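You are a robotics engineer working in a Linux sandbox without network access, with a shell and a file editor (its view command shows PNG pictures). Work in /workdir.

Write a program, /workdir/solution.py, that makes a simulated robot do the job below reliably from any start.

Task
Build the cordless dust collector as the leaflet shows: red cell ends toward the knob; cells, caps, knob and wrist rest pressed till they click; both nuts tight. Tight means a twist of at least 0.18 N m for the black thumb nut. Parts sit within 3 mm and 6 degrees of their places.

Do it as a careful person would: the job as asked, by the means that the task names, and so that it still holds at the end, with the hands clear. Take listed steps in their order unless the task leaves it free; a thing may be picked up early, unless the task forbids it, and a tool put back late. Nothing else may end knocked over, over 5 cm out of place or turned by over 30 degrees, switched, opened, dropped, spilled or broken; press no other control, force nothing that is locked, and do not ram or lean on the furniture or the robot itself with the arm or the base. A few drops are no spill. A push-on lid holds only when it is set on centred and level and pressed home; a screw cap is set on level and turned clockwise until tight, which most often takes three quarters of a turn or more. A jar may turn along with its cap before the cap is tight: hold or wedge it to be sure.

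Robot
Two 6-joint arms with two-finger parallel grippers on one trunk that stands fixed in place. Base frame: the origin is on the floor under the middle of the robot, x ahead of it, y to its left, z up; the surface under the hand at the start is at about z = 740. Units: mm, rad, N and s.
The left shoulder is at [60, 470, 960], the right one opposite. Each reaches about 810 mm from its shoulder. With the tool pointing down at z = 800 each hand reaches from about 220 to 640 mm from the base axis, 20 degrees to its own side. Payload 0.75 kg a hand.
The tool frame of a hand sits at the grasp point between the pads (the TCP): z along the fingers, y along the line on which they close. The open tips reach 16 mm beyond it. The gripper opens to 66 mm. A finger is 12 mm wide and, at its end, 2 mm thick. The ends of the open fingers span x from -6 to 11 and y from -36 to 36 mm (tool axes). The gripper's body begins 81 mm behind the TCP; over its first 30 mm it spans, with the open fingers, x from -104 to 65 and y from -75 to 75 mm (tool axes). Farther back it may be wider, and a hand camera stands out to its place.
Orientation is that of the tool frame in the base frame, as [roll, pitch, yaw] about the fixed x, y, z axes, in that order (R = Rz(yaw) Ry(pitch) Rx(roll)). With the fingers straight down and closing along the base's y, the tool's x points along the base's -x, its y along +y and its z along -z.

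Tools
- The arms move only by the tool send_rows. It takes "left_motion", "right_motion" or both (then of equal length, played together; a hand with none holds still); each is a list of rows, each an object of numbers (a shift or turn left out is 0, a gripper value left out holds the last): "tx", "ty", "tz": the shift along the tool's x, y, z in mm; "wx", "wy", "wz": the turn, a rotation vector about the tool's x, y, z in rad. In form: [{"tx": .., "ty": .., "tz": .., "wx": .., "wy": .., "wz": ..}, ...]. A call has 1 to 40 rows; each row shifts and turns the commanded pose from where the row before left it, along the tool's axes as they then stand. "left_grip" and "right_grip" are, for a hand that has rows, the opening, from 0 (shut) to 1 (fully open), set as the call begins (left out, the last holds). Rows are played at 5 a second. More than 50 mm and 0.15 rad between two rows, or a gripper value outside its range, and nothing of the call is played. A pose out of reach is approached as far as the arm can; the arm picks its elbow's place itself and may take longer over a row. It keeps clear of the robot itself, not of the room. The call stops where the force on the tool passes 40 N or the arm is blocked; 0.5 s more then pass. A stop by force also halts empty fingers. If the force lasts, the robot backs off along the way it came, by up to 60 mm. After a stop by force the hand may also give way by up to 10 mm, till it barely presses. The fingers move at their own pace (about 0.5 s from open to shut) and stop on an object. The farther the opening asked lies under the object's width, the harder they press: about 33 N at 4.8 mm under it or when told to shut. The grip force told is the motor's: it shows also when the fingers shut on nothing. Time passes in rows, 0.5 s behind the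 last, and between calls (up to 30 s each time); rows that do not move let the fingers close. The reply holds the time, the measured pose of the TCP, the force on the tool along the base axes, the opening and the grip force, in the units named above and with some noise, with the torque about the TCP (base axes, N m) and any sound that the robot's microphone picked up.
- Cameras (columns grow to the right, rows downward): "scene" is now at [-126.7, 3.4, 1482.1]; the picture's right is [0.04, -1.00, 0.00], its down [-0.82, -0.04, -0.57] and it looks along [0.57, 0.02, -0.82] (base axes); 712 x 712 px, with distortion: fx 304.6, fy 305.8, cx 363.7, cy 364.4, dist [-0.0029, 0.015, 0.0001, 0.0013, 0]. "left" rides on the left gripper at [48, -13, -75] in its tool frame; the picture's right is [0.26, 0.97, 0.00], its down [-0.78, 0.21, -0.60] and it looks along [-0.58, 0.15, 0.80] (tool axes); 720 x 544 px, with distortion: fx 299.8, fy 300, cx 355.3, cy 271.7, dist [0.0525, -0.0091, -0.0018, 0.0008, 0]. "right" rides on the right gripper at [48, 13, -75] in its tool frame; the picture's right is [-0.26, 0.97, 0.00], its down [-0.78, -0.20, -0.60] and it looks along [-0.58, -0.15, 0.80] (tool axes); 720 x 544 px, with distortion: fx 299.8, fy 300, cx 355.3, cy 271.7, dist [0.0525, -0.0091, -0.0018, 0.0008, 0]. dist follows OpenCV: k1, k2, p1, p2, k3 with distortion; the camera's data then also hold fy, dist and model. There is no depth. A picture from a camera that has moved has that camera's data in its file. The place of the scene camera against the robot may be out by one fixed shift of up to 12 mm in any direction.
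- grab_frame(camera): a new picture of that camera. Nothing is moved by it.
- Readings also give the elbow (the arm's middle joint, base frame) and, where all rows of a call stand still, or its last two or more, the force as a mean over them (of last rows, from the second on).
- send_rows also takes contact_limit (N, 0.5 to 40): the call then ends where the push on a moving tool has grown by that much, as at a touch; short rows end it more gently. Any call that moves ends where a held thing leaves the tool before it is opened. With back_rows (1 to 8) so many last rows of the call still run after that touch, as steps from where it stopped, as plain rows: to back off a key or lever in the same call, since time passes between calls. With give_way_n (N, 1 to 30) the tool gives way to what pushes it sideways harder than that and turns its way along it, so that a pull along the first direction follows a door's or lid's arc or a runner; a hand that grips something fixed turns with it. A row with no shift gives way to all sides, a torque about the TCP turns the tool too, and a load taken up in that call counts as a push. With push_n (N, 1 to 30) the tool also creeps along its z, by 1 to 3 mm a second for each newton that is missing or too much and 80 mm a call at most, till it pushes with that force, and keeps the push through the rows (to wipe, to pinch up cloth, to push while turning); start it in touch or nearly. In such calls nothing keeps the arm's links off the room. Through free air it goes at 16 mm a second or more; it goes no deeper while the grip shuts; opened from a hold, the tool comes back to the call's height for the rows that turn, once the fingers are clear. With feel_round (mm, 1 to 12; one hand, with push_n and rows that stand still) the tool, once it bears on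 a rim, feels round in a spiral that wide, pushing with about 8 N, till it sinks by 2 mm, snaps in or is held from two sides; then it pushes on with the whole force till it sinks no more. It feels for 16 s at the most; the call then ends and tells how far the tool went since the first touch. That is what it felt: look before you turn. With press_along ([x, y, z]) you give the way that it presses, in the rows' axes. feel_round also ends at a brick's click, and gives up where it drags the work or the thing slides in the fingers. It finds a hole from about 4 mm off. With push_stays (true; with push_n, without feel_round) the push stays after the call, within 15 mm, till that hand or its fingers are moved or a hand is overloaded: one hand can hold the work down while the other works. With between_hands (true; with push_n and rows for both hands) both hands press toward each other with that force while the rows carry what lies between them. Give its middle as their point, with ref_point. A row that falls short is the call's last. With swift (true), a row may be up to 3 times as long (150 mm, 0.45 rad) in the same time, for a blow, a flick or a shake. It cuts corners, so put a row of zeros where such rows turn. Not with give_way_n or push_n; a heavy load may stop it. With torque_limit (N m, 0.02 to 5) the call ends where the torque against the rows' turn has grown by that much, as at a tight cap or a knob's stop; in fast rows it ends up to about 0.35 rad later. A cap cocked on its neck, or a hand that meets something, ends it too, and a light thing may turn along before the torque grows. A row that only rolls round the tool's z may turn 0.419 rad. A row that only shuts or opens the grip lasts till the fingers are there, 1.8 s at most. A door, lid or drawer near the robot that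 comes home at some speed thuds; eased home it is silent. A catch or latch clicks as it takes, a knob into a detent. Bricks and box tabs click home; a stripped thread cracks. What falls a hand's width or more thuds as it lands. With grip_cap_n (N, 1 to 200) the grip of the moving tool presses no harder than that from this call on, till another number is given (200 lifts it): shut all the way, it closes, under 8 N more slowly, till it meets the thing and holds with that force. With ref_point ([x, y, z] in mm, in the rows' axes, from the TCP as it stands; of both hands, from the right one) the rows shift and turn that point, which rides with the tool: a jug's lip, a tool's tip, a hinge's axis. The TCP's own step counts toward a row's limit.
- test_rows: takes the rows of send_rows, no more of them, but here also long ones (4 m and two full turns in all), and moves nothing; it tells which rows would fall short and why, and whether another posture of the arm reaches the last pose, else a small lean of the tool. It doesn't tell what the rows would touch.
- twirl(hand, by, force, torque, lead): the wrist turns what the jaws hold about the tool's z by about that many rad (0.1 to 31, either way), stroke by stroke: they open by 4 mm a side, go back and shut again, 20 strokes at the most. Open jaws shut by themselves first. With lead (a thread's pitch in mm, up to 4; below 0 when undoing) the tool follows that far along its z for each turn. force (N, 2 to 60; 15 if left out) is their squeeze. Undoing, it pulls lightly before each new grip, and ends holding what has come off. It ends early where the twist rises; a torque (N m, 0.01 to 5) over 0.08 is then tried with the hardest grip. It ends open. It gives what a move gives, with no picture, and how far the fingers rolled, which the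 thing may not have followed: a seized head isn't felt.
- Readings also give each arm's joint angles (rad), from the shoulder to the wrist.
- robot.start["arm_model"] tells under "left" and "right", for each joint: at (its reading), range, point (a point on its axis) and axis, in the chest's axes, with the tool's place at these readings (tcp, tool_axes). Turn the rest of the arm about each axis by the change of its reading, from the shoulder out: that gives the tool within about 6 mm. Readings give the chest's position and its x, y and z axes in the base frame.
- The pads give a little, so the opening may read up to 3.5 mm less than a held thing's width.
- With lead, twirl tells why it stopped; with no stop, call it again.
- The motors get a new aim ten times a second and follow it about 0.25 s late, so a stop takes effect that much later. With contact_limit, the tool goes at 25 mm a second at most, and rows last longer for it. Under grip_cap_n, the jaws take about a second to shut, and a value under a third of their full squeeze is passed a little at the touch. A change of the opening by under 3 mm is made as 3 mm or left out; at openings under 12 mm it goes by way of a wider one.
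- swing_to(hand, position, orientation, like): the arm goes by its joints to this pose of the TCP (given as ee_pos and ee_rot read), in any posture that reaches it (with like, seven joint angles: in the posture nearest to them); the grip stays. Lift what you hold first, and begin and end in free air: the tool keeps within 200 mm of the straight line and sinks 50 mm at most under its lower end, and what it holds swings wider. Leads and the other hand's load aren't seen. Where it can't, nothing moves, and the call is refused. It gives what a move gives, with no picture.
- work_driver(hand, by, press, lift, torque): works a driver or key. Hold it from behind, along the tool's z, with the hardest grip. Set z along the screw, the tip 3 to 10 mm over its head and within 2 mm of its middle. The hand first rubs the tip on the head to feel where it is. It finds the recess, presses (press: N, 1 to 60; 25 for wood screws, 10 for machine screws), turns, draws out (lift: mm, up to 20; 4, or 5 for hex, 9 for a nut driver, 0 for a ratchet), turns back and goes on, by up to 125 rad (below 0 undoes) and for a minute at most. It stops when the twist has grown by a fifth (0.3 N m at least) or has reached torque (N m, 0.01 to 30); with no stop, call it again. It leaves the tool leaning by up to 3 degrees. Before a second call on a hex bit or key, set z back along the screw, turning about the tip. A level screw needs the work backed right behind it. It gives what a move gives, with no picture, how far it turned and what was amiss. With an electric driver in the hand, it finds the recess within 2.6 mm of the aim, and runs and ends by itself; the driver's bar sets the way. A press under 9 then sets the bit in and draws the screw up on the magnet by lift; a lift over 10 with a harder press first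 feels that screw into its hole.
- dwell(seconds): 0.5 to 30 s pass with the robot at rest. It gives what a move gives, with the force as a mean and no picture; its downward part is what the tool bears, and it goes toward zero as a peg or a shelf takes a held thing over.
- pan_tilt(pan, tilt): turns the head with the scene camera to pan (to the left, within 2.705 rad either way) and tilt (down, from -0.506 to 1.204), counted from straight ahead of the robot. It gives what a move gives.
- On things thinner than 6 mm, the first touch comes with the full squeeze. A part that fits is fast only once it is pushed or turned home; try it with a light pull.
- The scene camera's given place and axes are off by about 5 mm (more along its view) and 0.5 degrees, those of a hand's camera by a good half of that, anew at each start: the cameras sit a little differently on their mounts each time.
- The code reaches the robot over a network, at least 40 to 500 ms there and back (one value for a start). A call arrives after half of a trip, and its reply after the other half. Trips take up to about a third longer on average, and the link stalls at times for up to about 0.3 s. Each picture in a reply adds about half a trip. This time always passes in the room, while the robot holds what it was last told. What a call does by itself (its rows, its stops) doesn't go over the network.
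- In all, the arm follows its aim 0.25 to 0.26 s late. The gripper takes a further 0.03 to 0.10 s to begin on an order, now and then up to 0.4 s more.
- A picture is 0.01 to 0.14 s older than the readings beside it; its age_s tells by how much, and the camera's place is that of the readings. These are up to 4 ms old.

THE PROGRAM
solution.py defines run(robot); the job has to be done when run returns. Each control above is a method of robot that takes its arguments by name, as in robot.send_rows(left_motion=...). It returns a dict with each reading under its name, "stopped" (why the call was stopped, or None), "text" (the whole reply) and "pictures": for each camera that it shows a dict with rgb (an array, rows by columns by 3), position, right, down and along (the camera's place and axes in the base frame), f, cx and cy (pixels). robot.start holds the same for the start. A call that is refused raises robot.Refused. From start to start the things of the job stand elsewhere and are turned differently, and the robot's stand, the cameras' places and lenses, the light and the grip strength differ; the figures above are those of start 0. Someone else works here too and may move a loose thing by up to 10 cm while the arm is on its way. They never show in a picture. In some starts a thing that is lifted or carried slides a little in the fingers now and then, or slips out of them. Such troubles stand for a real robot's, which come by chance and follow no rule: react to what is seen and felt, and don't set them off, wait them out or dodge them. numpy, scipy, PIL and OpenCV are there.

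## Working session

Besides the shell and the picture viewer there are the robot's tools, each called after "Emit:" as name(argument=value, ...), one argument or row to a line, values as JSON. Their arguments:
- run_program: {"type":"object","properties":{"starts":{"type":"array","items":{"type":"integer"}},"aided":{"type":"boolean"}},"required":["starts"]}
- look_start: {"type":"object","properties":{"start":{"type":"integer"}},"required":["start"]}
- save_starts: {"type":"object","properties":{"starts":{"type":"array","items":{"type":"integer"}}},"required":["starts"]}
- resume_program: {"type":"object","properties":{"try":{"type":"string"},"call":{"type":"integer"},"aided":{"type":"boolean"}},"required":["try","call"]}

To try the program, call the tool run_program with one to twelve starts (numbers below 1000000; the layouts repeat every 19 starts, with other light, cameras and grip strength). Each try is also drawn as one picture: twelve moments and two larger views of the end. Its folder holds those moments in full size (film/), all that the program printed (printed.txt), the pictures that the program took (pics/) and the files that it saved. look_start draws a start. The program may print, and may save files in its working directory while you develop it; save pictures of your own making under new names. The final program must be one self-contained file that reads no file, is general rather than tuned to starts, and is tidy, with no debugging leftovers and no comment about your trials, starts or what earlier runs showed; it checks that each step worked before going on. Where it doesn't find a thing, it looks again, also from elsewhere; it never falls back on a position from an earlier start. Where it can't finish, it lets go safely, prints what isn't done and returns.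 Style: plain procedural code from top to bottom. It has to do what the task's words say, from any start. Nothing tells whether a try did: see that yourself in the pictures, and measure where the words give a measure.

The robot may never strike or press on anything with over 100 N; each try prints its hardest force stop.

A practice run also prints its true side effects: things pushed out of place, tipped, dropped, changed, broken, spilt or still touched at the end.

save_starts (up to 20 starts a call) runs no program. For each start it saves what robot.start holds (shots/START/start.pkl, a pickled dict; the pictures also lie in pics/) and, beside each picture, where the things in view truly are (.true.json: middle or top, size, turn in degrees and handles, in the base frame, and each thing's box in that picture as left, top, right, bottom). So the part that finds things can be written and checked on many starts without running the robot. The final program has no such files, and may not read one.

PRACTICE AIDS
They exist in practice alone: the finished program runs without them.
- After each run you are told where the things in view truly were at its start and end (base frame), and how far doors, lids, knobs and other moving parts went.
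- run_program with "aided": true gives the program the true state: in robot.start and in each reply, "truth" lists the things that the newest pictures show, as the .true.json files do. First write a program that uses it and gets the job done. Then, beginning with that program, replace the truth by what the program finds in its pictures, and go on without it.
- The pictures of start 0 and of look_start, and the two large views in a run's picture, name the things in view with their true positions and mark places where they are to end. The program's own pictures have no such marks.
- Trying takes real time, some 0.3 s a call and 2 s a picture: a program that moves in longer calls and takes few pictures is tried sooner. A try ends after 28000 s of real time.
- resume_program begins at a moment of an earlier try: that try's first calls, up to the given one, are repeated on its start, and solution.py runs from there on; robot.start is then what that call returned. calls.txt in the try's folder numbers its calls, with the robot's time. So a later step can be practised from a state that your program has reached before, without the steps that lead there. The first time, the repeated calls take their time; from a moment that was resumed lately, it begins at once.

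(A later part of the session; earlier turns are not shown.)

Emit:
run_program(
  starts=[41,43,46,49,55,45,50,51],
  aided=true,
)

```text
start 41: the program ran to its end; ended at 1658 s after 791 calls; force stops 0; side effects: none; picture: runs/038_start41/film.png
truly, at the start (base frame, mm): collector base middle [414.0, 76.0, 793.0], turned 5.0 degrees; fan rotor middle [607.0, -77.0, 749.0], turned -83.0 degrees; fan rotor middle [644.0, -281.0, 749.0], turned -57.0 degrees; fan rotor middle [547.0, -347.0, 753.0], turned -90.0 degrees; fan housing middle [545.0, 338.0, 780.0], turned -90.0 degrees; pleated filter middle [433.0, 338.0, 764.0], turned -90.0 degrees; collector grille middle [325.0, 338.0, 760.0], turned -90.0 degrees; rotor cap middle [472.0, -152.0, 751.0], turned -90.0 degrees; rotor cap middle [472.0, -195.0, 751.0], turned -90.0 degrees; rotor cap middle [472.0, -238.0, 751.0], turned -90.0 degrees; battery cell middle [400.0, -172.0, 757.0], turned -90.0 degrees; battery cell middle [400.0, -260.0, 757.0], turned -90.0 degrees; battery cell middle [497.0, -437.0, 749.0], turned -25.0 degrees; black thumb nut middle [427.0, -340.0, 751.0], turned -33.0 degrees; black thumb nut middle [370.0, -337.0, 751.0], turned 82.0 degrees; wrist rest middle [312.0, -260.0, 767.0], turned -90.0 degrees
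truly, at the end (base frame, mm): collector base middle [374.0, 1.0, 793.0], turned 0.0 degrees; fan housing middle [355.0, 41.0, 796.0], turned 0.0 degrees; pleated filter middle [355.0, 42.0, 818.0], turned 0.0 degrees; collector grille middle [355.0, 41.0, 840.0], turned 1.0 degrees; black thumb nut middle [468.0, 41.0, 842.0], turned 16.0 degrees; black thumb nut middle [243.0, 40.0, 842.0], turned 118.0 degrees; wrist rest middle [356.0, -53.0, 783.0], turned -180.0 degrees; speed knob middle [500.0, -52.0, 771.0], turned -89.0 degrees; beige collector part tray middle [433.0, 338.0, 746.0], turned -90.0 degrees
427 Trying again: the fingers did not get down beside the nut.
788 The dust collector is built.

start 43: the program ran to its end; ended at 1477 s after 783 calls; force stops 0; side effects: none; picture: runs/038_start43/film.png
truly, at the start (base frame, mm): collector base middle [479.0, 121.0, 793.0], turned 7.0 degrees; fan rotor middle [588.0, -147.0, 753.0], turned -4.0 degrees; fan rotor middle [695.0, -209.0, 749.0], turned -163.0 degrees; fan rotor middle [597.0, -297.0, 753.0], turned -90.0 degrees; fan housing middle [603.0, 405.0, 780.0], turned -91.0 degrees; pleated filter middle [491.0, 406.0, 764.0], turned -91.0 degrees; collector grille middle [383.0, 407.0, 760.0], turned -91.0 degrees; rotor cap middle [522.0, -102.0, 751.0], turned -90.0 degrees; rotor cap middle [522.0, -145.0, 751.0], turned -90.0 degrees; rotor cap middle [522.0, -188.0, 751.0], turned -90.0 degrees; battery cell middle [450.0, -122.0, 757.0], turned -90.0 degrees; battery cell middle [451.0, -210.0, 757.0], turned -90.0 degrees; battery cell middle [429.0, -305.0, 753.0], turned -135.0 degrees; black thumb nut middle [514.0, -252.0, 751.0], turned 28.0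 degrees; black thumb nut middle [581.0, -367.0, 747.0], turned -29.0 degrees; wrist rest middle [362.0, -210.0, 767.0], turned -90.0 degrees
truly, at the end (base frame, mm): collector base middle [415.0, 27.0, 793.0], turned 4.0 degrees; fan housing middle [395.0, 66.0, 796.0], turned -177.0 degrees; pleated filter middle [395.0, 66.0, 818.0], turned 4.0 degrees; collector grille middle [395.0, 65.0, 840.0], turned 3.0 degrees; black thumb nut middle [506.0, 73.0, 842.0], turned 59.0 degrees; black thumb nut middle [282.0, 59.0, 842.0], turned -67.0 degrees; wrist rest middle [400.0, -28.0, 783.0], turned -176.0 degrees; speed knob middle [544.0, -19.0, 771.0], turned -11.0 degrees; beige collector part tray middle [491.0, 406.0, 746.0], turned -91.0 degrees
780 The dust collector is built.

start 46: the program ran to its end; ended at 1377 s after 793 calls; force stops 1, the hardest at 42 N; side effects: none; picture: runs/038_start46/film.png
truly, at the start (base frame, mm): collector base middle [424.0, 141.0, 793.0], turned -163.0 degrees; fan rotor middle [643.0, -118.0, 749.0], turned -10.0 degrees; fan rotor middle [547.0, -159.0, 753.0], turned -90.0 degrees; fan rotor middle [547.0, -247.0, 753.0], turned -90.0 degrees; fan housing middle [538.0, 447.0, 780.0], turned -92.0 degrees; pleated filter middle [426.0, 451.0, 764.0], turned -92.0 degrees; collector grille middle [318.0, 455.0, 760.0], turned -92.0 degrees; rotor cap middle [472.0, -52.0, 751.0], turned -90.0 degrees; rotor cap middle [472.0, -95.0, 751.0], turned -90.0 degrees; rotor cap middle [472.0, -138.0, 751.0], turned -90.0 degrees; battery cell middle [400.0, -72.0, 757.0], turned -90.0 degrees; battery cell middle [400.0, -160.0, 757.0], turned -90.0 degrees; battery cell middle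 [400.0, -248.0, 757.0], turned -90.0 degrees; black thumb nut middle [472.0, -182.0, 751.0], turned -90.0 degrees; black thumb nut middle [472.0, -225.0, 751.0], turned -90.0 degrees; wrist rest middle [312.0, -160.0, 767.0], turned -90.0 degrees
truly, at the end (base frame, mm): collector base middle [388.0, 137.0, 793.0], turned -149.0 degrees; fan housing middle [424.0, 112.0, 796.0], turned 31.0 degrees; pleated filter middle [423.0, 111.0, 818.0], turned 31.0 degrees; collector grille middle [425.0, 111.0, 840.0], turned 31.0 degrees; black thumb nut middle [327.0, 54.0, 842.0], turned -85.0 degrees; black thumb nut middle [520.0, 169.0, 842.0], turned -88.0 degrees; wrist rest middle [376.0, 192.0, 783.0], turned 31.0 degrees; speed knob middle [252.0, 118.0, 771.0], turned -60.0 degrees; beige collector part tray middle [426.0, 451.0, 746.0], turned -92.0 degrees
387 Trying again: the knob is not home.
790 The dust collector is built.

start 49: the program ran to its end; ended at 2738 s after 1430 calls; force stops 3, the hardest at 46 N; side effects: none; picture: runs/038_start49/film.png
truly, at the start (base frame, mm): collector base middle [485.0, 39.0, 793.0], turned 91.0 degrees; fan rotor middle [647.0, -171.0, 753.0], turned -90.0 degrees; fan rotor middle [647.0, -259.0, 753.0], turned -90.0 degrees; fan rotor middle [647.0, -347.0, 753.0], turned -90.0 degrees; fan housing middle [646.0, 375.0, 780.0], turned -85.0 degrees; pleated filter middle [541.0, 315.0, 763.0], turned 87.0 degrees; collector grille middle [426.0, 357.0, 760.0], turned -85.0 degrees; rotor cap middle [572.0, -152.0, 751.0], turned -90.0 degrees; rotor cap middle [572.0, -195.0, 751.0], turned -90.0 degrees; rotor cap middle [572.0, -238.0, 751.0], turned -90.0 degrees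; battery cell middle [500.0, -172.0, 757.0], turned -90.0 degrees; battery cell middle [501.0, -260.0, 757.0], turned -90.0 degrees; battery cell middle [512.0, -357.0, 753.0], turned -35.0 degrees; black thumb nut middle [572.0, -281.0, 751.0], turned -90.0 degrees; black thumb nut middle [609.0, -419.0, 747.0], turned 37.0 degrees; wrist rest middle [412.0, -260.0, 767.0], turned -90.0 degrees
truly, at the end (base frame, mm): collector base middle [408.0, 48.0, 793.0], turned 96.0 degrees; fan housing middle [370.0, 26.0, 796.0], turned -83.0 degrees; pleated filter middle [370.0, 27.0, 818.0], turned 97.0 degrees; collector grille middle [371.0, 25.0, 840.0], turned -83.0 degrees; black thumb nut middle [358.0, 137.0, 842.0], turned -53.0 degrees; black thumb nut middle [383.0, -86.0, 842.0], turned 66.0 degrees; wrist rest middle [464.0, 36.0, 783.0], turned -83.0 degrees; speed knob middle [448.0, 179.0, 771.0], turned 159.0 degrees; beige collector part tray middle [534.0, 366.0, 746.0], turned -85.0 degrees
218 Trying again: the cell slipped out.
255 Trying again: the fingers did not get down beside the cell.
265 Trying again: the fingers did not get down beside the cell.
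277 Trying again: the fingers did not get down beside the cell.
287 Trying again: the fingers did not get down beside the cell.
325 Trying again: the fingers did not get down beside the cell.
338 Trying again: the fingers did not get down beside the cell.
349 Trying again: the fingers did not get down beside the cell.
361 Trying again: the fingers did not get down beside the cell.
461 Trying again: the cell does not go in.
540 Trying again: the cell does not go in.
624 Trying again: the cell does not go in.
704 Trying again: the cell does not go in.
785 Trying again: the cell does not go in.
860 Trying again: the cell is not home.
882 Trying again: the left arm was stopped: stopped in row 5 (left hand): the force on the tool passed its limit at 40 N (the readings are from after the stop); the commanded pose is now the measured one.
884 Trying again: the cell slipped out.
1075 Trying again: the housing slipped out.
1295 Trying again: the nut is not where it was.
1427 The dust collector is built.

start 55: the program ran to its end; ended at 1383 s after 697 calls; force stops 0; side effects: none; picture: runs/038_start55/film.png
truly, at the start (base frame, mm): collector base middle [447.0, 83.0, 793.0], turned -24.0 degrees; fan rotor middle [642.0, -181.0, 749.0], turned 5.0 degrees; fan rotor middle [547.0, -209.0, 753.0], turned -90.0 degrees; fan rotor middle [547.0, -297.0, 753.0], turned -90.0 degrees; fan housing middle [537.0, 379.0, 780.0], turned -94.0 degrees; pleated filter middle [425.0, 388.0, 764.0], turned -94.0 degrees; collector grille middle [317.0, 396.0, 760.0], turned -94.0 degrees; rotor cap middle [472.0, -102.0, 751.0], turned -90.0 degrees; rotor cap middle [472.0, -145.0, 751.0], turned -90.0 degrees; rotor cap middle [472.0, -188.0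, 751.0], turned -90.0 degrees; battery cell middle [400.0, -122.0, 757.0], turned -90.0 degrees; battery cell middle [400.0, -210.0, 757.0], turned -90.0 degrees; battery cell middle [401.0, -298.0, 757.0], turned -90.0 degrees; black thumb nut middle [429.0, -370.0, 747.0], turned -114.0 degrees; black thumb nut middle [472.0, -275.0, 751.0], turned -90.0 degrees; wrist rest middle [312.0, -210.0, 767.0], turned -90.0 degrees
truly, at the end (base frame, mm): collector base middle [370.0, 35.0, 793.0], turned 5.0 degrees; fan housing middle [348.0, 73.0, 796.0], turned 5.0 degrees; pleated filter middle [347.0, 73.0, 818.0], turned 5.0 degrees; collector grille middle [349.0, 73.0, 840.0], turned 5.0 degrees; black thumb nut middle [236.0, 64.0, 842.0], turned -95.0 degrees; black thumb nut middle [461.0, 83.0, 842.0], turned -68.0 degrees; wrist rest middle [357.0, -20.0, 783.0], turned -175.0 degrees; speed knob middle [500.0, -8.0, 771.0], turned -161.0 degrees; beige collector part tray middle [425.0, 388.0, 746.0], turned -94.0 degrees
694 The dust collector is built.

start 45: the program ran to its end; ended at 1188 s after 610 calls; force stops 0; side effects: dust base is still touched; picture: runs/038_start45/film.png
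truly, at the start (base frame, mm): collector base middle [450.0, -49.0, 793.0], turned -89.0 degrees; fan rotor middle [613.0, -266.0, 753.0], turned -92.0 degrees; fan rotor middle [611.0, -354.0, 753.0], turned -92.0 degrees; fan rotor middle [608.0, -442.0, 753.0], turned -92.0 degrees; fan housing middle [603.0, 264.0, 780.0], turned -89.0 degrees; pleated filter middle [491.0, 262.0, 764.0], turned -89.0 degrees; collector grille middle [383.0, 260.0, 760.0], turned -89.0 degrees; rotor cap middle [539.0, -245.0, 751.0], turned -92.0 degrees; rotor cap middle [538.0, -288.0, 751.0], turned -92.0 degrees; rotor cap middle [536.0, -331.0, 751.0], turned -92.0 degrees; battery cell middle [467.0, -263.0, 757.0], turned -92.0 degrees; battery cell middle [464.0, -351.0, 757.0], turned -92.0 degrees; battery cell middle [434.0, -517.0, 749.0], turned 178.0 degrees; black thumb nut middle [535.0, -375.0, 751.0], turned -92.0 degrees; black thumb nut middle [510.0, -425.0, 751.0], turned -69.0 degrees; wrist rest middle [376.0, -349.0, 767.0], turned -92.0 degrees
truly, at the end (base frame, mm): collector base middle [185.0, -72.0, 729.0], turned -90.0 degrees; fan rotor middle [221.0, -122.0, 749.0], turned -42.0 degrees; fan rotor middle [222.0, 14.0, 749.0], turned -64.0 degrees; fan rotor middle [558.0, -130.0, 749.0], turned -65.0 degrees; fan housing middle [603.0, 264.0, 780.0], turned -89.0 degrees; pleated filter middle [491.0, 262.0, 764.0], turned -89.0 degrees; collector grille middle [383.0, 260.0, 760.0], turned -89.0 degrees; rotor cap middle [210.0, -122.0, 761.0], turned 127.0 degrees; rotor cap middle [210.0, 14.0, 761.0], turned -70.0 degrees; rotor cap middle [210.0, -54.0, 761.0], turned 66.0 degrees; battery cell middle [371.0, -232.0, 753.0],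 turned 0.0 degrees; battery cell middle [338.0, -15.0, 749.0], turned -89.0 degrees; black thumb nut middle [534.0, -377.0, 751.0], turned -91.0 degrees; black thumb nut middle [509.0, -428.0, 751.0], turned -68.0 degrees; wrist rest middle [373.0, -363.0, 767.0], turned -90.0 degrees; speed knob middle [557.0, -518.0, 750.0], turned 48.0 degrees
51 Trying again: let go on purpose.
98 Trying again: let go on purpose.
112 Trying again: the rotor is not where it was.
121 Trying again: the rotor is not where it was.
133 Trying again: the rotor is not where it was.
179 Trying again: let go on purpose.
221 Trying again: let go on purpose.
304 Trying again: the cell slipped out.
324 Trying again: let go on purpose.
339 Trying again: the cell is not in the fingers as it should be.
340 Trying again: the cell slipped out.
393 Trying again: let go on purpose.
456 Trying again: the base is not where it was.
476 Trying again: the cell is not where it was.
526 Trying again: the base is not where it was.
544 Trying again: the base is not where it was.
552 Trying again: the base is not where it was.
560 Trying again: the base is not where it was.
568 Trying again: the base is not where it was.
576 Trying again: the base is not where it was.
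584 Trying again: the base is not where it was.
592 Trying again: the base is not where it was.
600 Trying again: the base is not where it was.
608 Trying again: the base is not where it was.
608 Gave up: the base is not where it was. Not fitted: cell, knob, rest, housing, filter, grille, nut.

start 50: the program ran to its end; ended at 1353 s after 712 calls; force stops 16, the hardest at 56 N; side effects: none; picture: runs/038_start50/film.png
truly, at the start (base frame, mm): collector base middle [442.0, -28.0, 793.0], turned 4.0 degrees; fan rotor middle [700.0, -345.0, 749.0], turned 95.0 degrees; fan rotor middle [597.0, -309.0, 753.0], turned -90.0 degrees; fan rotor middle [597.0, -397.0, 753.0], turned -90.0 degrees; fan housing middle [599.0, 316.0, 780.0], turned -89.0 degrees; pleated filter middle [487.0, 313.0, 764.0], turned -89.0 degrees; collector grille middle [379.0, 310.0, 760.0], turned -89.0 degrees; rotor cap middle [522.0, -202.0, 751.0], turned -90.0 degrees; rotor cap middle [522.0, -245.0, 751.0], turned -90.0 degrees; rotor cap middle [522.0, -288.0, 751.0], turned -90.0 degrees; battery cell middle [450.0, -222.0, 757.0], turned -90.0 degrees; battery cell middle [450.0, -310.0, 757.0], turned -90.0 degrees; battery cell middle [450.0, -398.0, 757.0], turned -90.0 degrees; black thumb nut middle [513.0, -358.0, 751.0], turned -51.0 degrees; black thumb nut middle [393.0, -469.0, 747.0], turned 22.0 degrees; wrist rest middle [362.0, -310.0, 767.0], turned -90.0 degrees
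truly, at the end (base frame, mm): collector base middle [425.0, -47.0, 793.0], turned 0.0 degrees; fan rotor middle [406.0, -7.0, 781.0], turned 7.0 degrees; fan rotor middle [614.0, -133.0, 749.0], turned -155.0 degrees; fan rotor middle [475.0, -6.0, 781.0], turned -57.0 degrees; fan housing middle [599.0, 316.0, 780.0], turned -89.0 degrees; pleated filter middle [487.0, 313.0, 764.0], turned -89.0 degrees; collector grille middle [379.0, 310.0, 760.0], turned -89.0 degrees; rotor cap middle [338.0, -7.0, 798.0], turned 85.0 degrees; rotor cap middle [406.0, -7.0, 798.0], turned 37.0 degrees; rotor cap middle [474.0, -7.0, 798.0], turned -62.0 degrees; battery cell middle [350.0, -150.0, 749.0], turned 179.0 degrees; battery cell middle [333.0, -101.0, 773.0], turned 0.0 degrees; battery cell middle [399.0, -250.0, 753.0], turned 83.0 degrees; black thumb nut middle [509.0, -358.0, 751.0], turned -51.0 degrees; black thumb nut middle [393.0, -469.0, 747.0], turned 22.0 degrees; wrist rest middle [358.0, -310.0, 767.0], turned -90.0 degrees
59 Trying again: let go on purpose.
105 Trying again: let go on purpose.
126 Trying again: the rotor is not in the fingers as it should be.
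146 Trying again: the rotor is not where it was.
156 Trying again: the rotor is not where it was.
170 Trying again: the rotor is not in the fingers as it should be.
194 Trying again: the rotor is not in the fingers as it should be.
227 Trying again: the fingers did not get down beside the rotor.
235 Trying again: the rotor is not where it was.
252 Trying again: the rotor is not in the fingers as it should be.
262 Trying again: the rotor is not where it was.
271 Trying again: the rotor is not where it was.
280 Trying again: the rotor is not where it was.
329 Trying again: let go on purpose.
370 Trying again: the fingers did not get down beside the cap.
390 Trying again: let go on purpose.
438 Trying again: the cap is not where it was.
481 Trying again: let go on purpose.
526 Trying again: let go on purpose.
548 Trying again: the fingers did not get down beside the cell.
558 Trying again: the fingers did not get down beside the cell.
568 Trying again: the fingers did not get down beside the cell.
579 Trying again: the fingers did not get down beside the cell.
590 Trying again: the fingers did not get down beside the cell.
601 Trying again: the fingers did not get down beside the cell.
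613 Trying again: the fingers did not get down beside the cell.
624 Trying again: the fingers did not get down beside the cell.
637 Trying again: the fingers did not get down beside the cell.
648 Trying again: the fingers did not get down beside the cell.
659 Trying again: the fingers did not get down beside the cell.
671 Trying again: the fingers did not get down beside the cell.
684 Trying again: the fingers did not get down beside the cell.
695 Trying again: the fingers did not get down beside the cell.
708 Trying again: the fingers did not get down beside the cell.
708 Gave up: the fingers did not get down beside the cell. Not fitted: cell, knob, rest, housing, filter, grille, nut.

start 51: the program ran to its end; ended at 1866 s after 1115 calls; force stops 0; side effects: none; picture: runs/038_start51/film.png
truly, at the start (base frame, mm): collector base middle [450.0, 100.0, 793.0], turned -90.0 degrees; fan rotor middle [648.0, -253.0, 749.0], turned 151.0 degrees; fan rotor middle [562.0, -111.0, 753.0], turned -14.0 degrees; fan rotor middle [547.0, -297.0, 753.0], turned -90.0 degrees; fan housing middle [548.0, 413.0, 780.0], turned -87.0 degrees; pleated filter middle [436.0, 406.0, 764.0], turned -87.0 degrees; collector grille middle [328.0, 400.0, 760.0], turned -87.0 degrees; rotor cap middle [472.0, -102.0, 751.0], turned -90.0 degrees; rotor cap middle [472.0, -145.0, 751.0], turned -90.0 degrees; rotor cap middle [472.0, -188.0, 751.0], turned -90.0 degrees; battery cell middle [400.0, -122.0, 757.0], turned -90.0 degrees; battery cell middle [401.0, -210.0, 757.0], turned -90.0 degrees; battery cell middle [401.0, -298.0, 757.0], turned -90.0 degrees; black thumb nut middle [358.0, -368.0, 747.0], turned -167.0 degrees; black thumb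 nut middle [504.0, -366.0, 747.0], turned 104.0 degrees; wrist rest middle [312.0, -210.0, 767.0], turned -90.0 degrees
truly, at the end (base frame, mm): collector base middle [333.0, 89.0, 793.0], turned -77.0 degrees; fan housing middle [367.0, 115.0, 796.0], turned -77.0 degrees; pleated filter middle [368.0, 114.0, 818.0], turned -77.0 degrees; collector grille middle [367.0, 116.0, 840.0], turned -77.0 degrees; battery cell middle [259.0, 166.0, 773.0], turned -76.0 degrees; battery cell middle [293.0, 22.0, 773.0], turned -77.0 degrees; battery cell middle [276.0, 94.0, 773.0], turned -77.0 degrees; black thumb nut middle [420.0, -183.0, 791.0], turned -16.0 degrees; black thumb nut middle [342.0, 225.0, 848.0], turned 88.0 degrees; wrist rest middle [443.0, -158.0, 779.0], turned -152.0 degrees; speed knob middle [309.0, -46.0, 771.0], turned -173.0 degrees; beige collector part tray middle [436.0, 407.0, 746.0], turned -87.0 degrees
60 Trying again: let go on purpose.
130 Trying again: let go on purpose.
146 Trying again: the rotor is not where it was.
237 Trying again: let go on purpose.
305 Trying again: let go on purpose.
418 Trying again: let go on purpose.
466 Trying again: let go on purpose.
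579 Trying again: let go on purpose.
600 Trying again: the fingers did not get down beside the knob.
643 Trying again: let go on purpose.
675 Trying again: no rest was found.
698 Trying again: no rest was found.
721 Trying again: no rest was found.
735 Trying again: let go on purpose.
795 Trying again: let go on purpose.
845 Trying again: let go on purpose.
896 Trying again: let go on purpose.
962 Trying again: let go on purpose.
1035 Trying again: no nut was found.
1040 Trying again: the nut is not where it was.
1111 Trying again: no nut was found.
1113 The dust collector is built.
```

```bash
cd /workdir && ls runs | tail -12 && cat dev/tt.sh && sed -n '1,400p' runs/038_start49/trace.txt | awk '/PLAN cell/{f=1} f' | cut -c1-220 | head -120
```

```text
035_start50
035_start51
035_start55
036_start46
038_start41
038_start43
038_start45
038_start46
038_start49
038_start50
038_start51
038_start55
# tt.sh RUN PATTERN LINES
awk "/$2/{p=1} p" /workdir/runs/$1/trace.txt | sed -E 's/( \| )?stops so far: [0-9]+, the hardest at [0-9]+ N//' | grep -vE '^  TEXT [0-9]+ *$' | cut -c1-200 | head -${3:-60}
PLAN cell cost 3.9 right lean 8 along 0 [524.0 -364.0] -> stop [56.0 -54.0] call 189 t 289.0
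 cramped [0]
 replan
PLAN cell cost 4.1 right lean 8 along 0 [510.0 -264.0] -> stop [56.0 -54.0] call 192 t 298.3
 grasp 198 [-2.1 0.5 -2.3 -0.1 0.6 0.0] 16.6
PLAN cell cost 1.9 left lean 15 along 0 [444.1 -27.8] ->  [56.0 -54.0] call 208 t 324.9
 grasp 217 [0.5 -0.6 0.7 -0.2 -0.0 0.0] 16.6
## 218 Trying again: the cell slipped out.
PLAN cell cost 4.9 right lean 8 along 0 [506.0 -175.5] -> stop [56.0 -54.0] call 225 t 361.6
 grasp 231 [-0.5 1.4 -0.3 0.4 -0.0 -0.1] 16.6
PLAN cell cost 13.7 left lean 36 along 15 [453.8 -27.5] -> stop [56.0 -54.0] call 243 t 396.1
 notice 247 cell True 0.99/67 [453.8 -27.5 769.0] [8.7 -1.1 0.9] tilt 2.0
 replan
PLAN cell cost 25.0 left lean 21 along 0 [462.5 -28.5] ->  [56.0 -54.0] call 247 t 407.8
## 255 Trying again: the fingers did not get down beside the cell.
  base 0.93/413 [-3.8 -6.0 0.0 -0.1 0.1 -2.1]
PLAN cell cost 30.5 left lean 21 along 0 [467.3 -33.2] ->  [56.0 -54.0] call 260 t 431.5
## 265 Trying again: the fingers did not get down beside the cell.
  base 0.91/404 [-1.4 -2.8 -0.1 -0.0 -0.1 -0.5]
PLAN cell cost 27.7 left lean 21 along 15 [467.4 -34.8] ->  [56.0 -54.0] call 270 t 452.1
## 277 Trying again: the fingers did not get down beside the cell.
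PLAN cell cost 35.7 left lean 27 along 0 [467.2 -35.8] ->  [56.0 -54.0] call 282 t 474.5
## 287 Trying again: the fingers did not get down beside the cell.
  base 0.91/407 [-0.8 -2.1 0.2 -0.0 0.0 0.2]
PLAN cell cost 40.7 left lean 27 along 0 [469.4 -36.9] ->  [56.0 -54.0] call 292 t 494.8
 grasp 301 [0.5 -1.3 0.5 -0.2 -0.3 -0.1] 16.4
  push 5 312 [0.5 0.3 7.9] -> [-0.3 0.6 5.4] F [4.8 -6.3 6.5]
  TEXT 314 heard: snap
  push 10 314 [0.2 0.3 4.0] -> [-0.4 -0.0 1.0] F [6.1 -5.9 13.5]
  off_seat 318 cell 1.6 0.90/72 [0.9 0.2 1.5 0.2 -0.1 -0.7] clicked
CP 318 install cell
PLAN cell cost 5.3 right lean 7 along 0 [517.8 -360.2] ->  [-92.0 -54.0] call 318 t 524.1
## 325 Trying again: the fingers did not get down beside the cell.
PLAN cell cost 11.8 right lean 19 along 0 [518.7 -362.5] ->  [-18.0 -54.0] call 330 t 549.6
## 338 Trying again: the fingers did not get down beside the cell.
PLAN cell cost 16.8 right lean 22 along 0 [520.8 -362.0] ->  [-18.0 -54.0] call 343 t 577.3
## 349 Trying again: the fingers did not get down beside the cell.
PLAN cell cost 21.8 right lean 22 along 0 [522.9 -362.1] ->  [-18.0 -54.0] call 354 t 603.1
## 361 Trying again: the fingers did not get down beside the cell.
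PLAN cell cost 24.8 right lean 22 along -15 [525.8 -362.1] ->  [-18.0 -54.0] call 366 t 629.9
 grasp 374 [1.7 0.2 1.0 0.2 -0.3 -0.2] 16.6
  push 5 386 [1.5 0.4 7.3] -> [-0.6 0.6 5.3] F [-3.7 -1.4 7.6]
  TEXT 388 heard: snap
  push 10 388 [-0.0 0.8 4.5] -> [-0.5 0.4 -1.0] F [-0.6 1.8 10.2]
  off_seat 392 cell 0.7 1.00/53 [0.4 -0.0 0.1 0.2 -1.1 1.4] clicked
CP 392 install cell
 confirm 395 cell True 0.98/45 [440.2 -29.0 769.1] [-0.2 -10.3 -0.2] tilt 2.0
PLAN cell cost 34.3 left lean 19 along 0 [440.1 -39.2] ->  [56.0 -54.0] call 395 t 672.4
 grasp 401 [0.5 0.6 0.7 0.2 0.1 -0.1] 16.6
  push 5 413 [6.2 0.1 17.2] -> [6.2 0.3 16.8] F [2.5 -1.6 18.7]
  TEXT 414 the left : [0.3, -0.2, -1.0]
  push 5 424 [-6.1 -8.7 16.6] -> [-6.2 -8.9 16.2] F [-9.5 1.3 26.0]
  TEXT 425 the left : [-4.9, 8.4, -0.9]
  push 5 435 [-0.4 -6.4 14.2] -> [1.3 -6.5 12.6] F [-2.2 -1.6 22.5]
  TEXT 436 the left : [-5.4, 8.5, -0.9]
  base 0.59/181 [0.8 1.7 0.1 -0.0 0.0 0.7]
  held 0.96/43 [1.4 0.0 6.7 0.0 0.1 0.2]
  push 5 446 [1.8 -1.1 18.2] -> [1.6 -1.4 18.0] F [-7.5 7.8 28.1]
  TEXT 447 the left : [-0.6, 0.4, -0.4]
  push 5 457 [1.1 -1.9 17.9] -> [1.1 -2.1 17.9] F [-10.5 7.7 26.1]
  TEXT 458 the left : [-0.7, 5.6, -0.2]
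## 461 Trying again: the cell does not go in.
PLAN cell cost 29.1 left lean 20 along 0 [441.1 -42.2] ->  [56.0 -54.0] call 474 t 849.4
 grasp 480 [0.8 1.3 -0.9 0.1 -0.0 -0.1] 16.6
  push 5 492 [6.8 -2.2 16.9] -> [6.8 -2.0 16.5] F [0.1 0.1 20.2]
  TEXT 493 the left : [-1.7, 0.9, 0.1]
  push 5 503 [5.7 -2.0 17.2] -> [5.6 -1.9 17.2] F [-0.4 0.8 20.4]
  TEXT 504 the left : [1.4, -0.1, -1.0]
  push 5 514 [4.7 -1.0 17.8] -> [4.6 -1.2 17.7] F [1.2 0.8 23.1]
  TEXT 515 the left : [2.7, -1.9, 0.4]
  push 5 525 [3.2 -1.7 17.8] -> [3.2 -2.0 17.6] F [-8.6 6.4 25.0]
  TEXT 526 the left : [-0.4, 1.0, -0.8]
  push 5 536 [2.5 -1.3 18.1] -> [2.4 -1.6 17.9] F [-3.8 4.4 28.1]
  TEXT 537 the left : [0.3, 4.8, -0.9]
## 540 Trying again: the cell does not go in.
PLAN cell cost 28.9 left lean 21 along 0 [442.9 -43.1] ->  [56.0 -54.0] call 555 t 1023.4
 grasp 564 [-0.6 2.2 -1.7 0.4 0.3 0.1] 16.6
  push 5 576 [1.2 -4.5 17.8] -> [1.4 -4.5 17.5] F [-3.3 0.3 21.1]
  TEXT 577 the left : [-2.0, 1.5, -1.7]
  push 5 587 [2.4 -3.1 16.9] -> [2.5 -3.1 16.5] F [-2.3 -0.1 22.2]
  TEXT 588 the left : [-0.5, 2.5, -1.3]
  held 0.93/37 [1.0 0.4 3.6 -0.1 0.5 -0.4]
  push 5 598 [2.2 -3.2 18.0] -> [2.0 -3.4 17.9] F [-9.7 8.0 30.0]
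  TEXT 599 the left : [-3.0, 9.8, -0.3]
  push 5 609 [1.9 -1.5 17.5] -> [2.0 -1.7 17.5] F [-13.8 13.1 27.8]
  TEXT 610 the left : [-0.1, 2.3, -0.2]
  push 5 620 [1.6 -2.1 17.6] -> [1.5 -2.4 17.4] F [-7.1 7.0 29.3]
  TEXT 621 the left : [-3.5, 5.2, -0.3]
  base 0.75/241 [1.9 2.3 -0.2 -0.0 -0.1 0.8]
## 624 Trying again: the cell does not go in.
PLAN cell cost 48.2 left lean 15 along 15 [444.0 -45.9] ->  [56.0 -54.0] call 637 t 1196.9
 grasp 644 [0.8 1.0 -0.4 0.1 -0.1 -0.4] 16.6
  push 5 656 [2.9 -2.5 17.3] -> [3.2 -2.5 16.8] F [-4.5 3.8 24.2]
  TEXT 657 the left : [6.3, 0.0, -3.0]
  held 0.94/32 [-0.4 -0.2 2.0 0.0 2.2 0.1]
  push 5 667 [6.4 0.6 16.0] -> [6.4 0.7 15.8] F [7.6 -3.1 19.2]
  TEXT 668 the left : [1.4, -1.4, -1.1]
  held 0.93/39 [0.3 -0.0 2.2 0.0 2.7 0.1]
  push 5 678 [6.4 2.1 16.5] -> [6.3 2.2 16.5] F [3.6 -0.2 24.4]
  TEXT 679 the left : [-12.4, -0.7, -0.2]
  push 5 689 [3.3 -4.1 16.7] -> [3.6 -4.2 16.5] F [0.1 -1.4 22.0]
  TEXT 690 the left : [-1.1, 0.3, -0.8]
  push 5 700 [2.6 -2.3 16.9] -> [2.6 -2.3 16.7] F [-1.0 -0.5 21.6]
  TEXT 701 the left : [1.1, 0.2, -1.0]
## 704 Trying again: the cell does not go in.
PLAN cell cost 27.2 left lean 14 along 15 [445.4 -46.5] ->  [56.0 -54.0] call 717 t 1366.6
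 replan
PLAN cell cost 27.9 left lean 21 along 0 [446.0 -43.6] ->  [56.0 -54.0] call 719 t 1369.5
 grasp 725 [1.0 0.4 0.3 -0.3 -0.2 0.0] 16.6
  push 5 737 [5.2 -0.6 16.8] -> [5.4 -0.5 16.3] F [1.2 0.0 20.0]
  TEXT 738 the left : [-0.3, 0.0, -0.9]
  held 0.87/45 [-0.1 -0.2 2.4 0.0 0.3 0.2]
  push 5 748 [-4.3 -7.9 16.3] -> [-4.4 -8.1 15.8] F [-9.5 2.1 24.8]
  TEXT 749 the left : [-5.4, 8.6, -0.1]
  push 5 759 [1.7 -4.6 17.9] -> [1.7 -4.4 17.7] F [-6.2 2.4 19.2]
  TEXT 760 the left : [1.7, -1.2, -1.5]
  base 0.58/189 [-0.1 -0.2 -0.2 -0.0 -0.0 0.1]
  push 5 770 [2.0 -2.6 17.1] -> [1.8 -2.8 17.0] F [-8.1 5.7 22.1]
  TEXT 771 the left : [-0.9, 1.3, -0.9]
  push 5 781 [1.9 -1.4 16.6] -> [1.8 -1.5 16.6] F [-2.9 3.3 24.5]
```

```bash
cd /workdir && sed -n '1,600p' runs/038_start49/trace.txt | awk '/## 785/{f=1} f' | cut -c1-200 | grep -v '^  stroke' | head -70; cat dev/t41.py dev/t51.py dev/off.py
```

```text
## 785 Trying again: the cell does not go in.
PLAN cell cost 48.2 left lean 15 along 15 [444.6 -45.7] ->  [56.0 -54.0] call 798 t 1539.8
 grasp 803 [-0.1 1.1 -0.1 0.5 0.2 -0.3] 16.6
  push 5 815 [5.6 -1.0 17.3] -> [5.8 -1.0 17.0] F [3.4 -1.7 18.5]
  TEXT 816 the left : [-0.3, -0.7, -1.1]
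  push 5 826 [-6.0 -11.2 16.8] -> [-5.9 -11.1 16.6] F [-4.9 -4.8 22.2]
  TEXT 827 the left : [-17.4, 5.7, -20.8] | row 3 (left hand): sank
  base 0.57/153 [0.3 -0.6 0.4 0.1 -0.0 0.1]
  at [-24.2 -5.6 -4.2 3.0 0.2 0.6]
  push 10 829 [-24.2 -5.6 -4.2] -> [-23.4 -7.2 -4.4] F [-16.2 7.6 20.3]
  push 18 830 [-23.4 -7.2 -4.4] -> [-23.4 -7.2 -4.6] F [-11.3 0.6 27.1]
  push 26 831 [-23.4 -7.2 -4.6] -> [-23.6 -7.2 -5.1] F [-8.9 -1.4 32.7]
  TEXT 832 row 3 (left hand): the force on the tool passed its limit at 46 N (the readings are from after the stop)
  push 32 832 [-23.6 -7.2 -5.1] -> [-24.3 -7.4 -5.3] F [4.5 -3.3 2.9]
  base 0.77/332 [-0.6 -2.5 -0.4 -0.2 -0.0 -1.0]
  off_seat 837 cell 0.7 0.64/16 [0.5 -0.0 0.5 0.0 -0.4 -1.0] 
  push 10 842 [5.0 -19.3 16.3] -> [4.5 -18.3 16.0] F [-4.7 2.3 10.7]
  push 18 843 [4.5 -18.3 16.0] -> [4.3 -18.4 15.9] F [10.0 -10.9 18.9]
  push 26 844 [4.3 -18.4 15.9] -> [4.1 -18.5 15.9] F [-5.7 0.5 25.9]
  push 32 845 [4.1 -18.5 15.9] -> [4.0 -18.5 15.8] F [4.5 -6.6 35.3]
  poked 847 False
  off_seat 848 cell 0.9 0.86/51 [0.0 0.1 0.2 0.0 1.2 -0.9] 
  push 10 854 [4.1 -21.5 17.1] -> [3.6 -20.2 15.7] F [-1.6 1.6 11.0]
  push 18 855 [3.6 -20.2 15.7] -> [3.5 -20.2 15.6] F [9.2 -10.4 18.5]
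  push 26 856 [3.5 -20.2 15.6] -> [3.3 -20.3 15.5] F [-3.2 0.7 24.2]
  push 32 857 [3.3 -20.3 15.5] -> [3.0 -20.3 15.4] F [4.5 -5.6 30.3]
  poked 859 False
  off_seat 860 cell 1.3 0.90/57 [0.4 0.2 0.9 0.0 0.7 -0.9] 
## 860 Trying again: the cell is not home.
PLAN cell cost 48.3 left lean 9 along 0 [491.6 74.0] ->  [56.0 -54.0] call 865 t 1654.2
 notice 867 cell True 0.89/40 [491.6 74.0 773.3] [0.5 -13.2 -0.7] tilt 1.0
 replan
PLAN cell cost 50.6 left lean 1 along 0 [492.0 60.8] ->  [56.0 -54.0] call 867 t 1657.3
 notice 870 cell True 0.81/35 [492.0 60.8 772.6] [-0.3 -9.5 0.0] tilt 2.0
 replan
PLAN cell cost 37.1 left lean 13 along 15 [491.7 51.3] -> stop [56.0 -54.0] call 870 t 1665.4
 grasp 877 [0.4 0.7 -0.8 -0.1 0.1 0.3] 16.8
  TEXT 880 row 4 (left hand): the force on the tool passed its limit at 40 N (the readings are from after the stop)
  TEXT 882 heard: pop | row 5 (left hand): the force on the tool passed its limit at 40 N (the readings are from after the stop)
## 882 Trying again: the left arm was stopped: stopped in row 5 (left hand): the force on the tool passed its limit at 40 N (the readings are from after the stop); the commanded pose is now the measur
## 884 Trying again: the cell slipped out.
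  base 0.85/403 [21.7 11.3 0.3 0.1 -0.1 2.6]
 confirm 893 cell True 0.98/47 [467.6 76.4 768.8] [-16.3 13.7 0.4] tilt 3.0
PLAN cell cost 28.4 left lean 5 along 0 [451.4 90.1] ->  [56.0 -54.0] call 893 t 1699.7
 grasp 898 [0.1 1.3 -0.4 0.0 -0.2 0.0] 16.6
  push 5 910 [0.3 0.1 7.6] -> [0.5 0.1 6.4] F [3.1 -2.3 9.0]
  TEXT 911 the left : [-0.1, 0.1, -5.9] | heard: snap | row 3 (left hand): sank
  at [-0.1 0.2 0.4 -0.6 0.2 0.3]
  off_seat 917 cell 1.5 1.00/77 [0.3 0.1 1.4 -0.1 0.3 0.5] clicked
 confirm 920 cell True 1.00/23 [467.6 76.4 768.8] [9.9 21.9 3.2] tilt 7.0
PLAN cell cost 28.7 left lean 7 along 0 [477.6 98.3] ->  [56.0 -54.0] call 920 t 1730.9
 grasp 925 [0.2 0.5 -0.7 -0.0 -0.2 0.0] 16.6
  TEXT 928 heard: pop
  held 0.87/62 [0.1 -0.2 0.4 0.0 2.2 0.5]
  base 0.81/168 [2.3 3.4 -0.6 -0.1 -0.1 1.7]
  base 0.56/141 [0.1 0.4 0.3 -0.0 -0.0 0.1]
  push 5 937 [1.4 -0.8 7.6] -> [0.5 -0.7 5.5] F [-3.7 5.4 7.1]
  TEXT 938 the left : [0.2, 0.0, -3.9] | heard: snap | row 3 (left hand): sank
  at [-0.4 0.5 1.4 -0.6 -0.1 0.8]
  off_seat 945 cell 1.1 1.00/62 [0.4 -0.0 1.0 -0.1 0.2 0.7] clicked
 confirm 948 cell False 1.00/11 [467.6 76.4 768.8] [0.0 0.0 0.0] tilt 0.0
 confirm 952 cell True 0.96/43 [556.0 90.0 748.8] [1.4 -1.3 -4.1] tilt 1.0
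PLAN cell cost 30.3 left lean 14 along 0 [557.4 88.7] -> stop [-92.0 -54.0] call 952 t 1774.6
 grasp 958 [-0.9 0.6 -1.2 0.2 0.3 0.1] 16.6
PLAN cell cost 2.8 left lean 27 along 0 [422.3 157.6] ->  [-92.0 -54.0] call 969 t 1798.5
 grasp 975 [-1.7 0.0 -0.4 0.1 0.4 -0.3] 16.6
  push 5 987 [1.1 0.0 8.2] -> [0.1 0.0 5.3] F [5.8 -7.2 4.8]
  TEXT 989 heard: snap
  push 10 989 [0.3 -0.0 3.8] -> [0.2 0.3 1.1] F [4.8 -7.1 12.6]
  off_seat 993 cell 1.7 1.00/77 [0.2 0.0 1.4 0.4 0.4 -0.9] clicked
from off import *
d=load(sys.argv[1]);ims=[]
for n in map(int,sys.argv[2].split(',')):
    l=look_at(d,n);v=restore(l);im=None
    for k in sys.argv[3].split(','):
        F=[f for f in l['fits'] if f['kind']==k]
        if F:
            f=F[0];t=min(every(k),key=lambda t:apart(t['pose'],f['pose']));t['pose']=f['pose'];im=overlay(v,t,f['pose'],1,mask=False,im=im)
    if im is None: im=v['rgb'].copy()
    cv2.putText(im,str(l['n']),(5,25),0,.8,(255,0,0),2);ims.append(im)
h=max(i.shape[0] for i in ims);w=max(i.shape[1] for i in ims);ims=[np.pad(i,((0,h-i.shape[0]),(0,w-i.shape[1]),(0,0))) for i in ims]
c=2 if len(ims) in(2,4) else 3
while len(ims)%c and len(ims)>1: ims.append(ims[0]*0)
cv2.imwrite('/workdir/v.png',np.vstack([np.hstack(ims[i:i+c]) for i in range(0,len(ims),c)])[...,::-1])
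from off import *
import off
ims=[];R=[]
def fit2(*a,**k): r=fit(*a,**k);R.append(r);return r
off.fit=fit2
for a in sys.argv[1:]:
    run,n=a.split(':');d=load(run if '_' in run else '035_start'+run);l=look_at(d,int(n));v=restore(l);f=l['fits'][0];k=f['kind']
    t=min(every(k),key=lambda t:apart(t['pose'],f['prior']));p0=t['pose'];R.clear()
    ok=notice(v,t,18)
    print(a,k,ok,[(round(r['share'],2),int(r['count']),vector_of(inv(p0)@r['pose'])*[1,1,1,57,57,57]) for r in R])
    im=overlay(v,t,t['pose'] if ok else R[0]['pose']);cv2.putText(im,a,(5,25),0,.8,(255,0,0),2);ims.append(im)
while len(ims)%2: ims.append(ims[0]*0)
cv2.imwrite('/workdir/v.png',np.vstack([np.hstack(ims[i:i+2]) for i in range(0,len(ims),2)])[...,::-1])
import sys,pickle,time,json,glob;sys.path.insert(0,'/workdir/dev')
import build
from mont import mont
exec(compile(build.core(),'core','exec'))
np.set_printoptions(suppress=True,linewidth=170,precision=2)
def newarms():
    for h in HANDS: arms[h]=dict(offset=np.zeros(6),shift=np.zeros(3),mount=MOUNT[h],trim=np.zeros(6))
def overlay(view,thing,pose,sc=1,mask=True,im=None):
    e=outline(view,thing,pose,gap=3)
    if im is None:
        im=cv2.resize(view['rgb'],None,fx=sc,fy=sc,interpolation=cv2.INTER_CUBIC)
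        if mask:
            c,_=cv2.findContours(cv2.resize(view['mask'],None,fx=sc,fy=sc),cv2.RETR_LIST,cv2.CHAIN_APPROX_NONE);cv2.drawContours(im,c,-1,(255,255,0),1)
    if len(e['spots']):
        o,c=find_edges(view,e,2)
        for u,k in zip(e['spots'],c&(abs(o)<1.2)): cv2.circle(im,tuple(np.round((u+.5)*sc-.5).astype(int)),1 if sc>1 else 0,(0,255,0) if k else (255,0,255),-1)
    return im
def load(run):
    p=glob.glob(f'/workdir/runs/{run}*/log.pkl')[0];d=pickle.load(open(p,'rb'));room.update(d['room'])
    fs=sorted(glob.glob(p[:-7]+'pics/*.png'),key=lambda f:int(f.split('/')[-1].split('_')[0]))[-len(d['log']):]
    for l,f in zip(d['log'],fs): l['file']=f;assert l['cam'] in f.split('/')[-1]
    return d
def look_at(d,n): return [l for l in d['log'] if l['n']<=n][-1]
def restore(l):
    v=dict(l['view']);v['rgb']=np.ascontiguousarray(cv2.imread(l['file'])[...,::-1]);v['smooth']=cv2.GaussianBlur(v['rgb'].astype(np.float32),(0,0),0.6)
    arms.clear();arms.update(pickle.loads(pickle.dumps(l['arms'])));things[:]=pickle.loads(pickle.dumps(l['things']));room['misses']=l['misses'];remerge()
    v['mask']=finger_mask(v,arms[v['hand']]['mount'],arms[v['hand']]['opening']) if v['hand'] else np.zeros(v['rgb'].shape[:2],np.uint8)
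    for a in arms.values():
        if a['holding'] is not None: a['holding']=min(every(a['holding']['kind']),key=lambda t:apart(t['pose'],a['holding']['pose']))
    return v
def remerge():
    SHAPES['base']=base_shape()
    if not every('base'): return
    for k,s in every('base')[0].pop('parts',[]): build_in(dict(kind=k),s)
```

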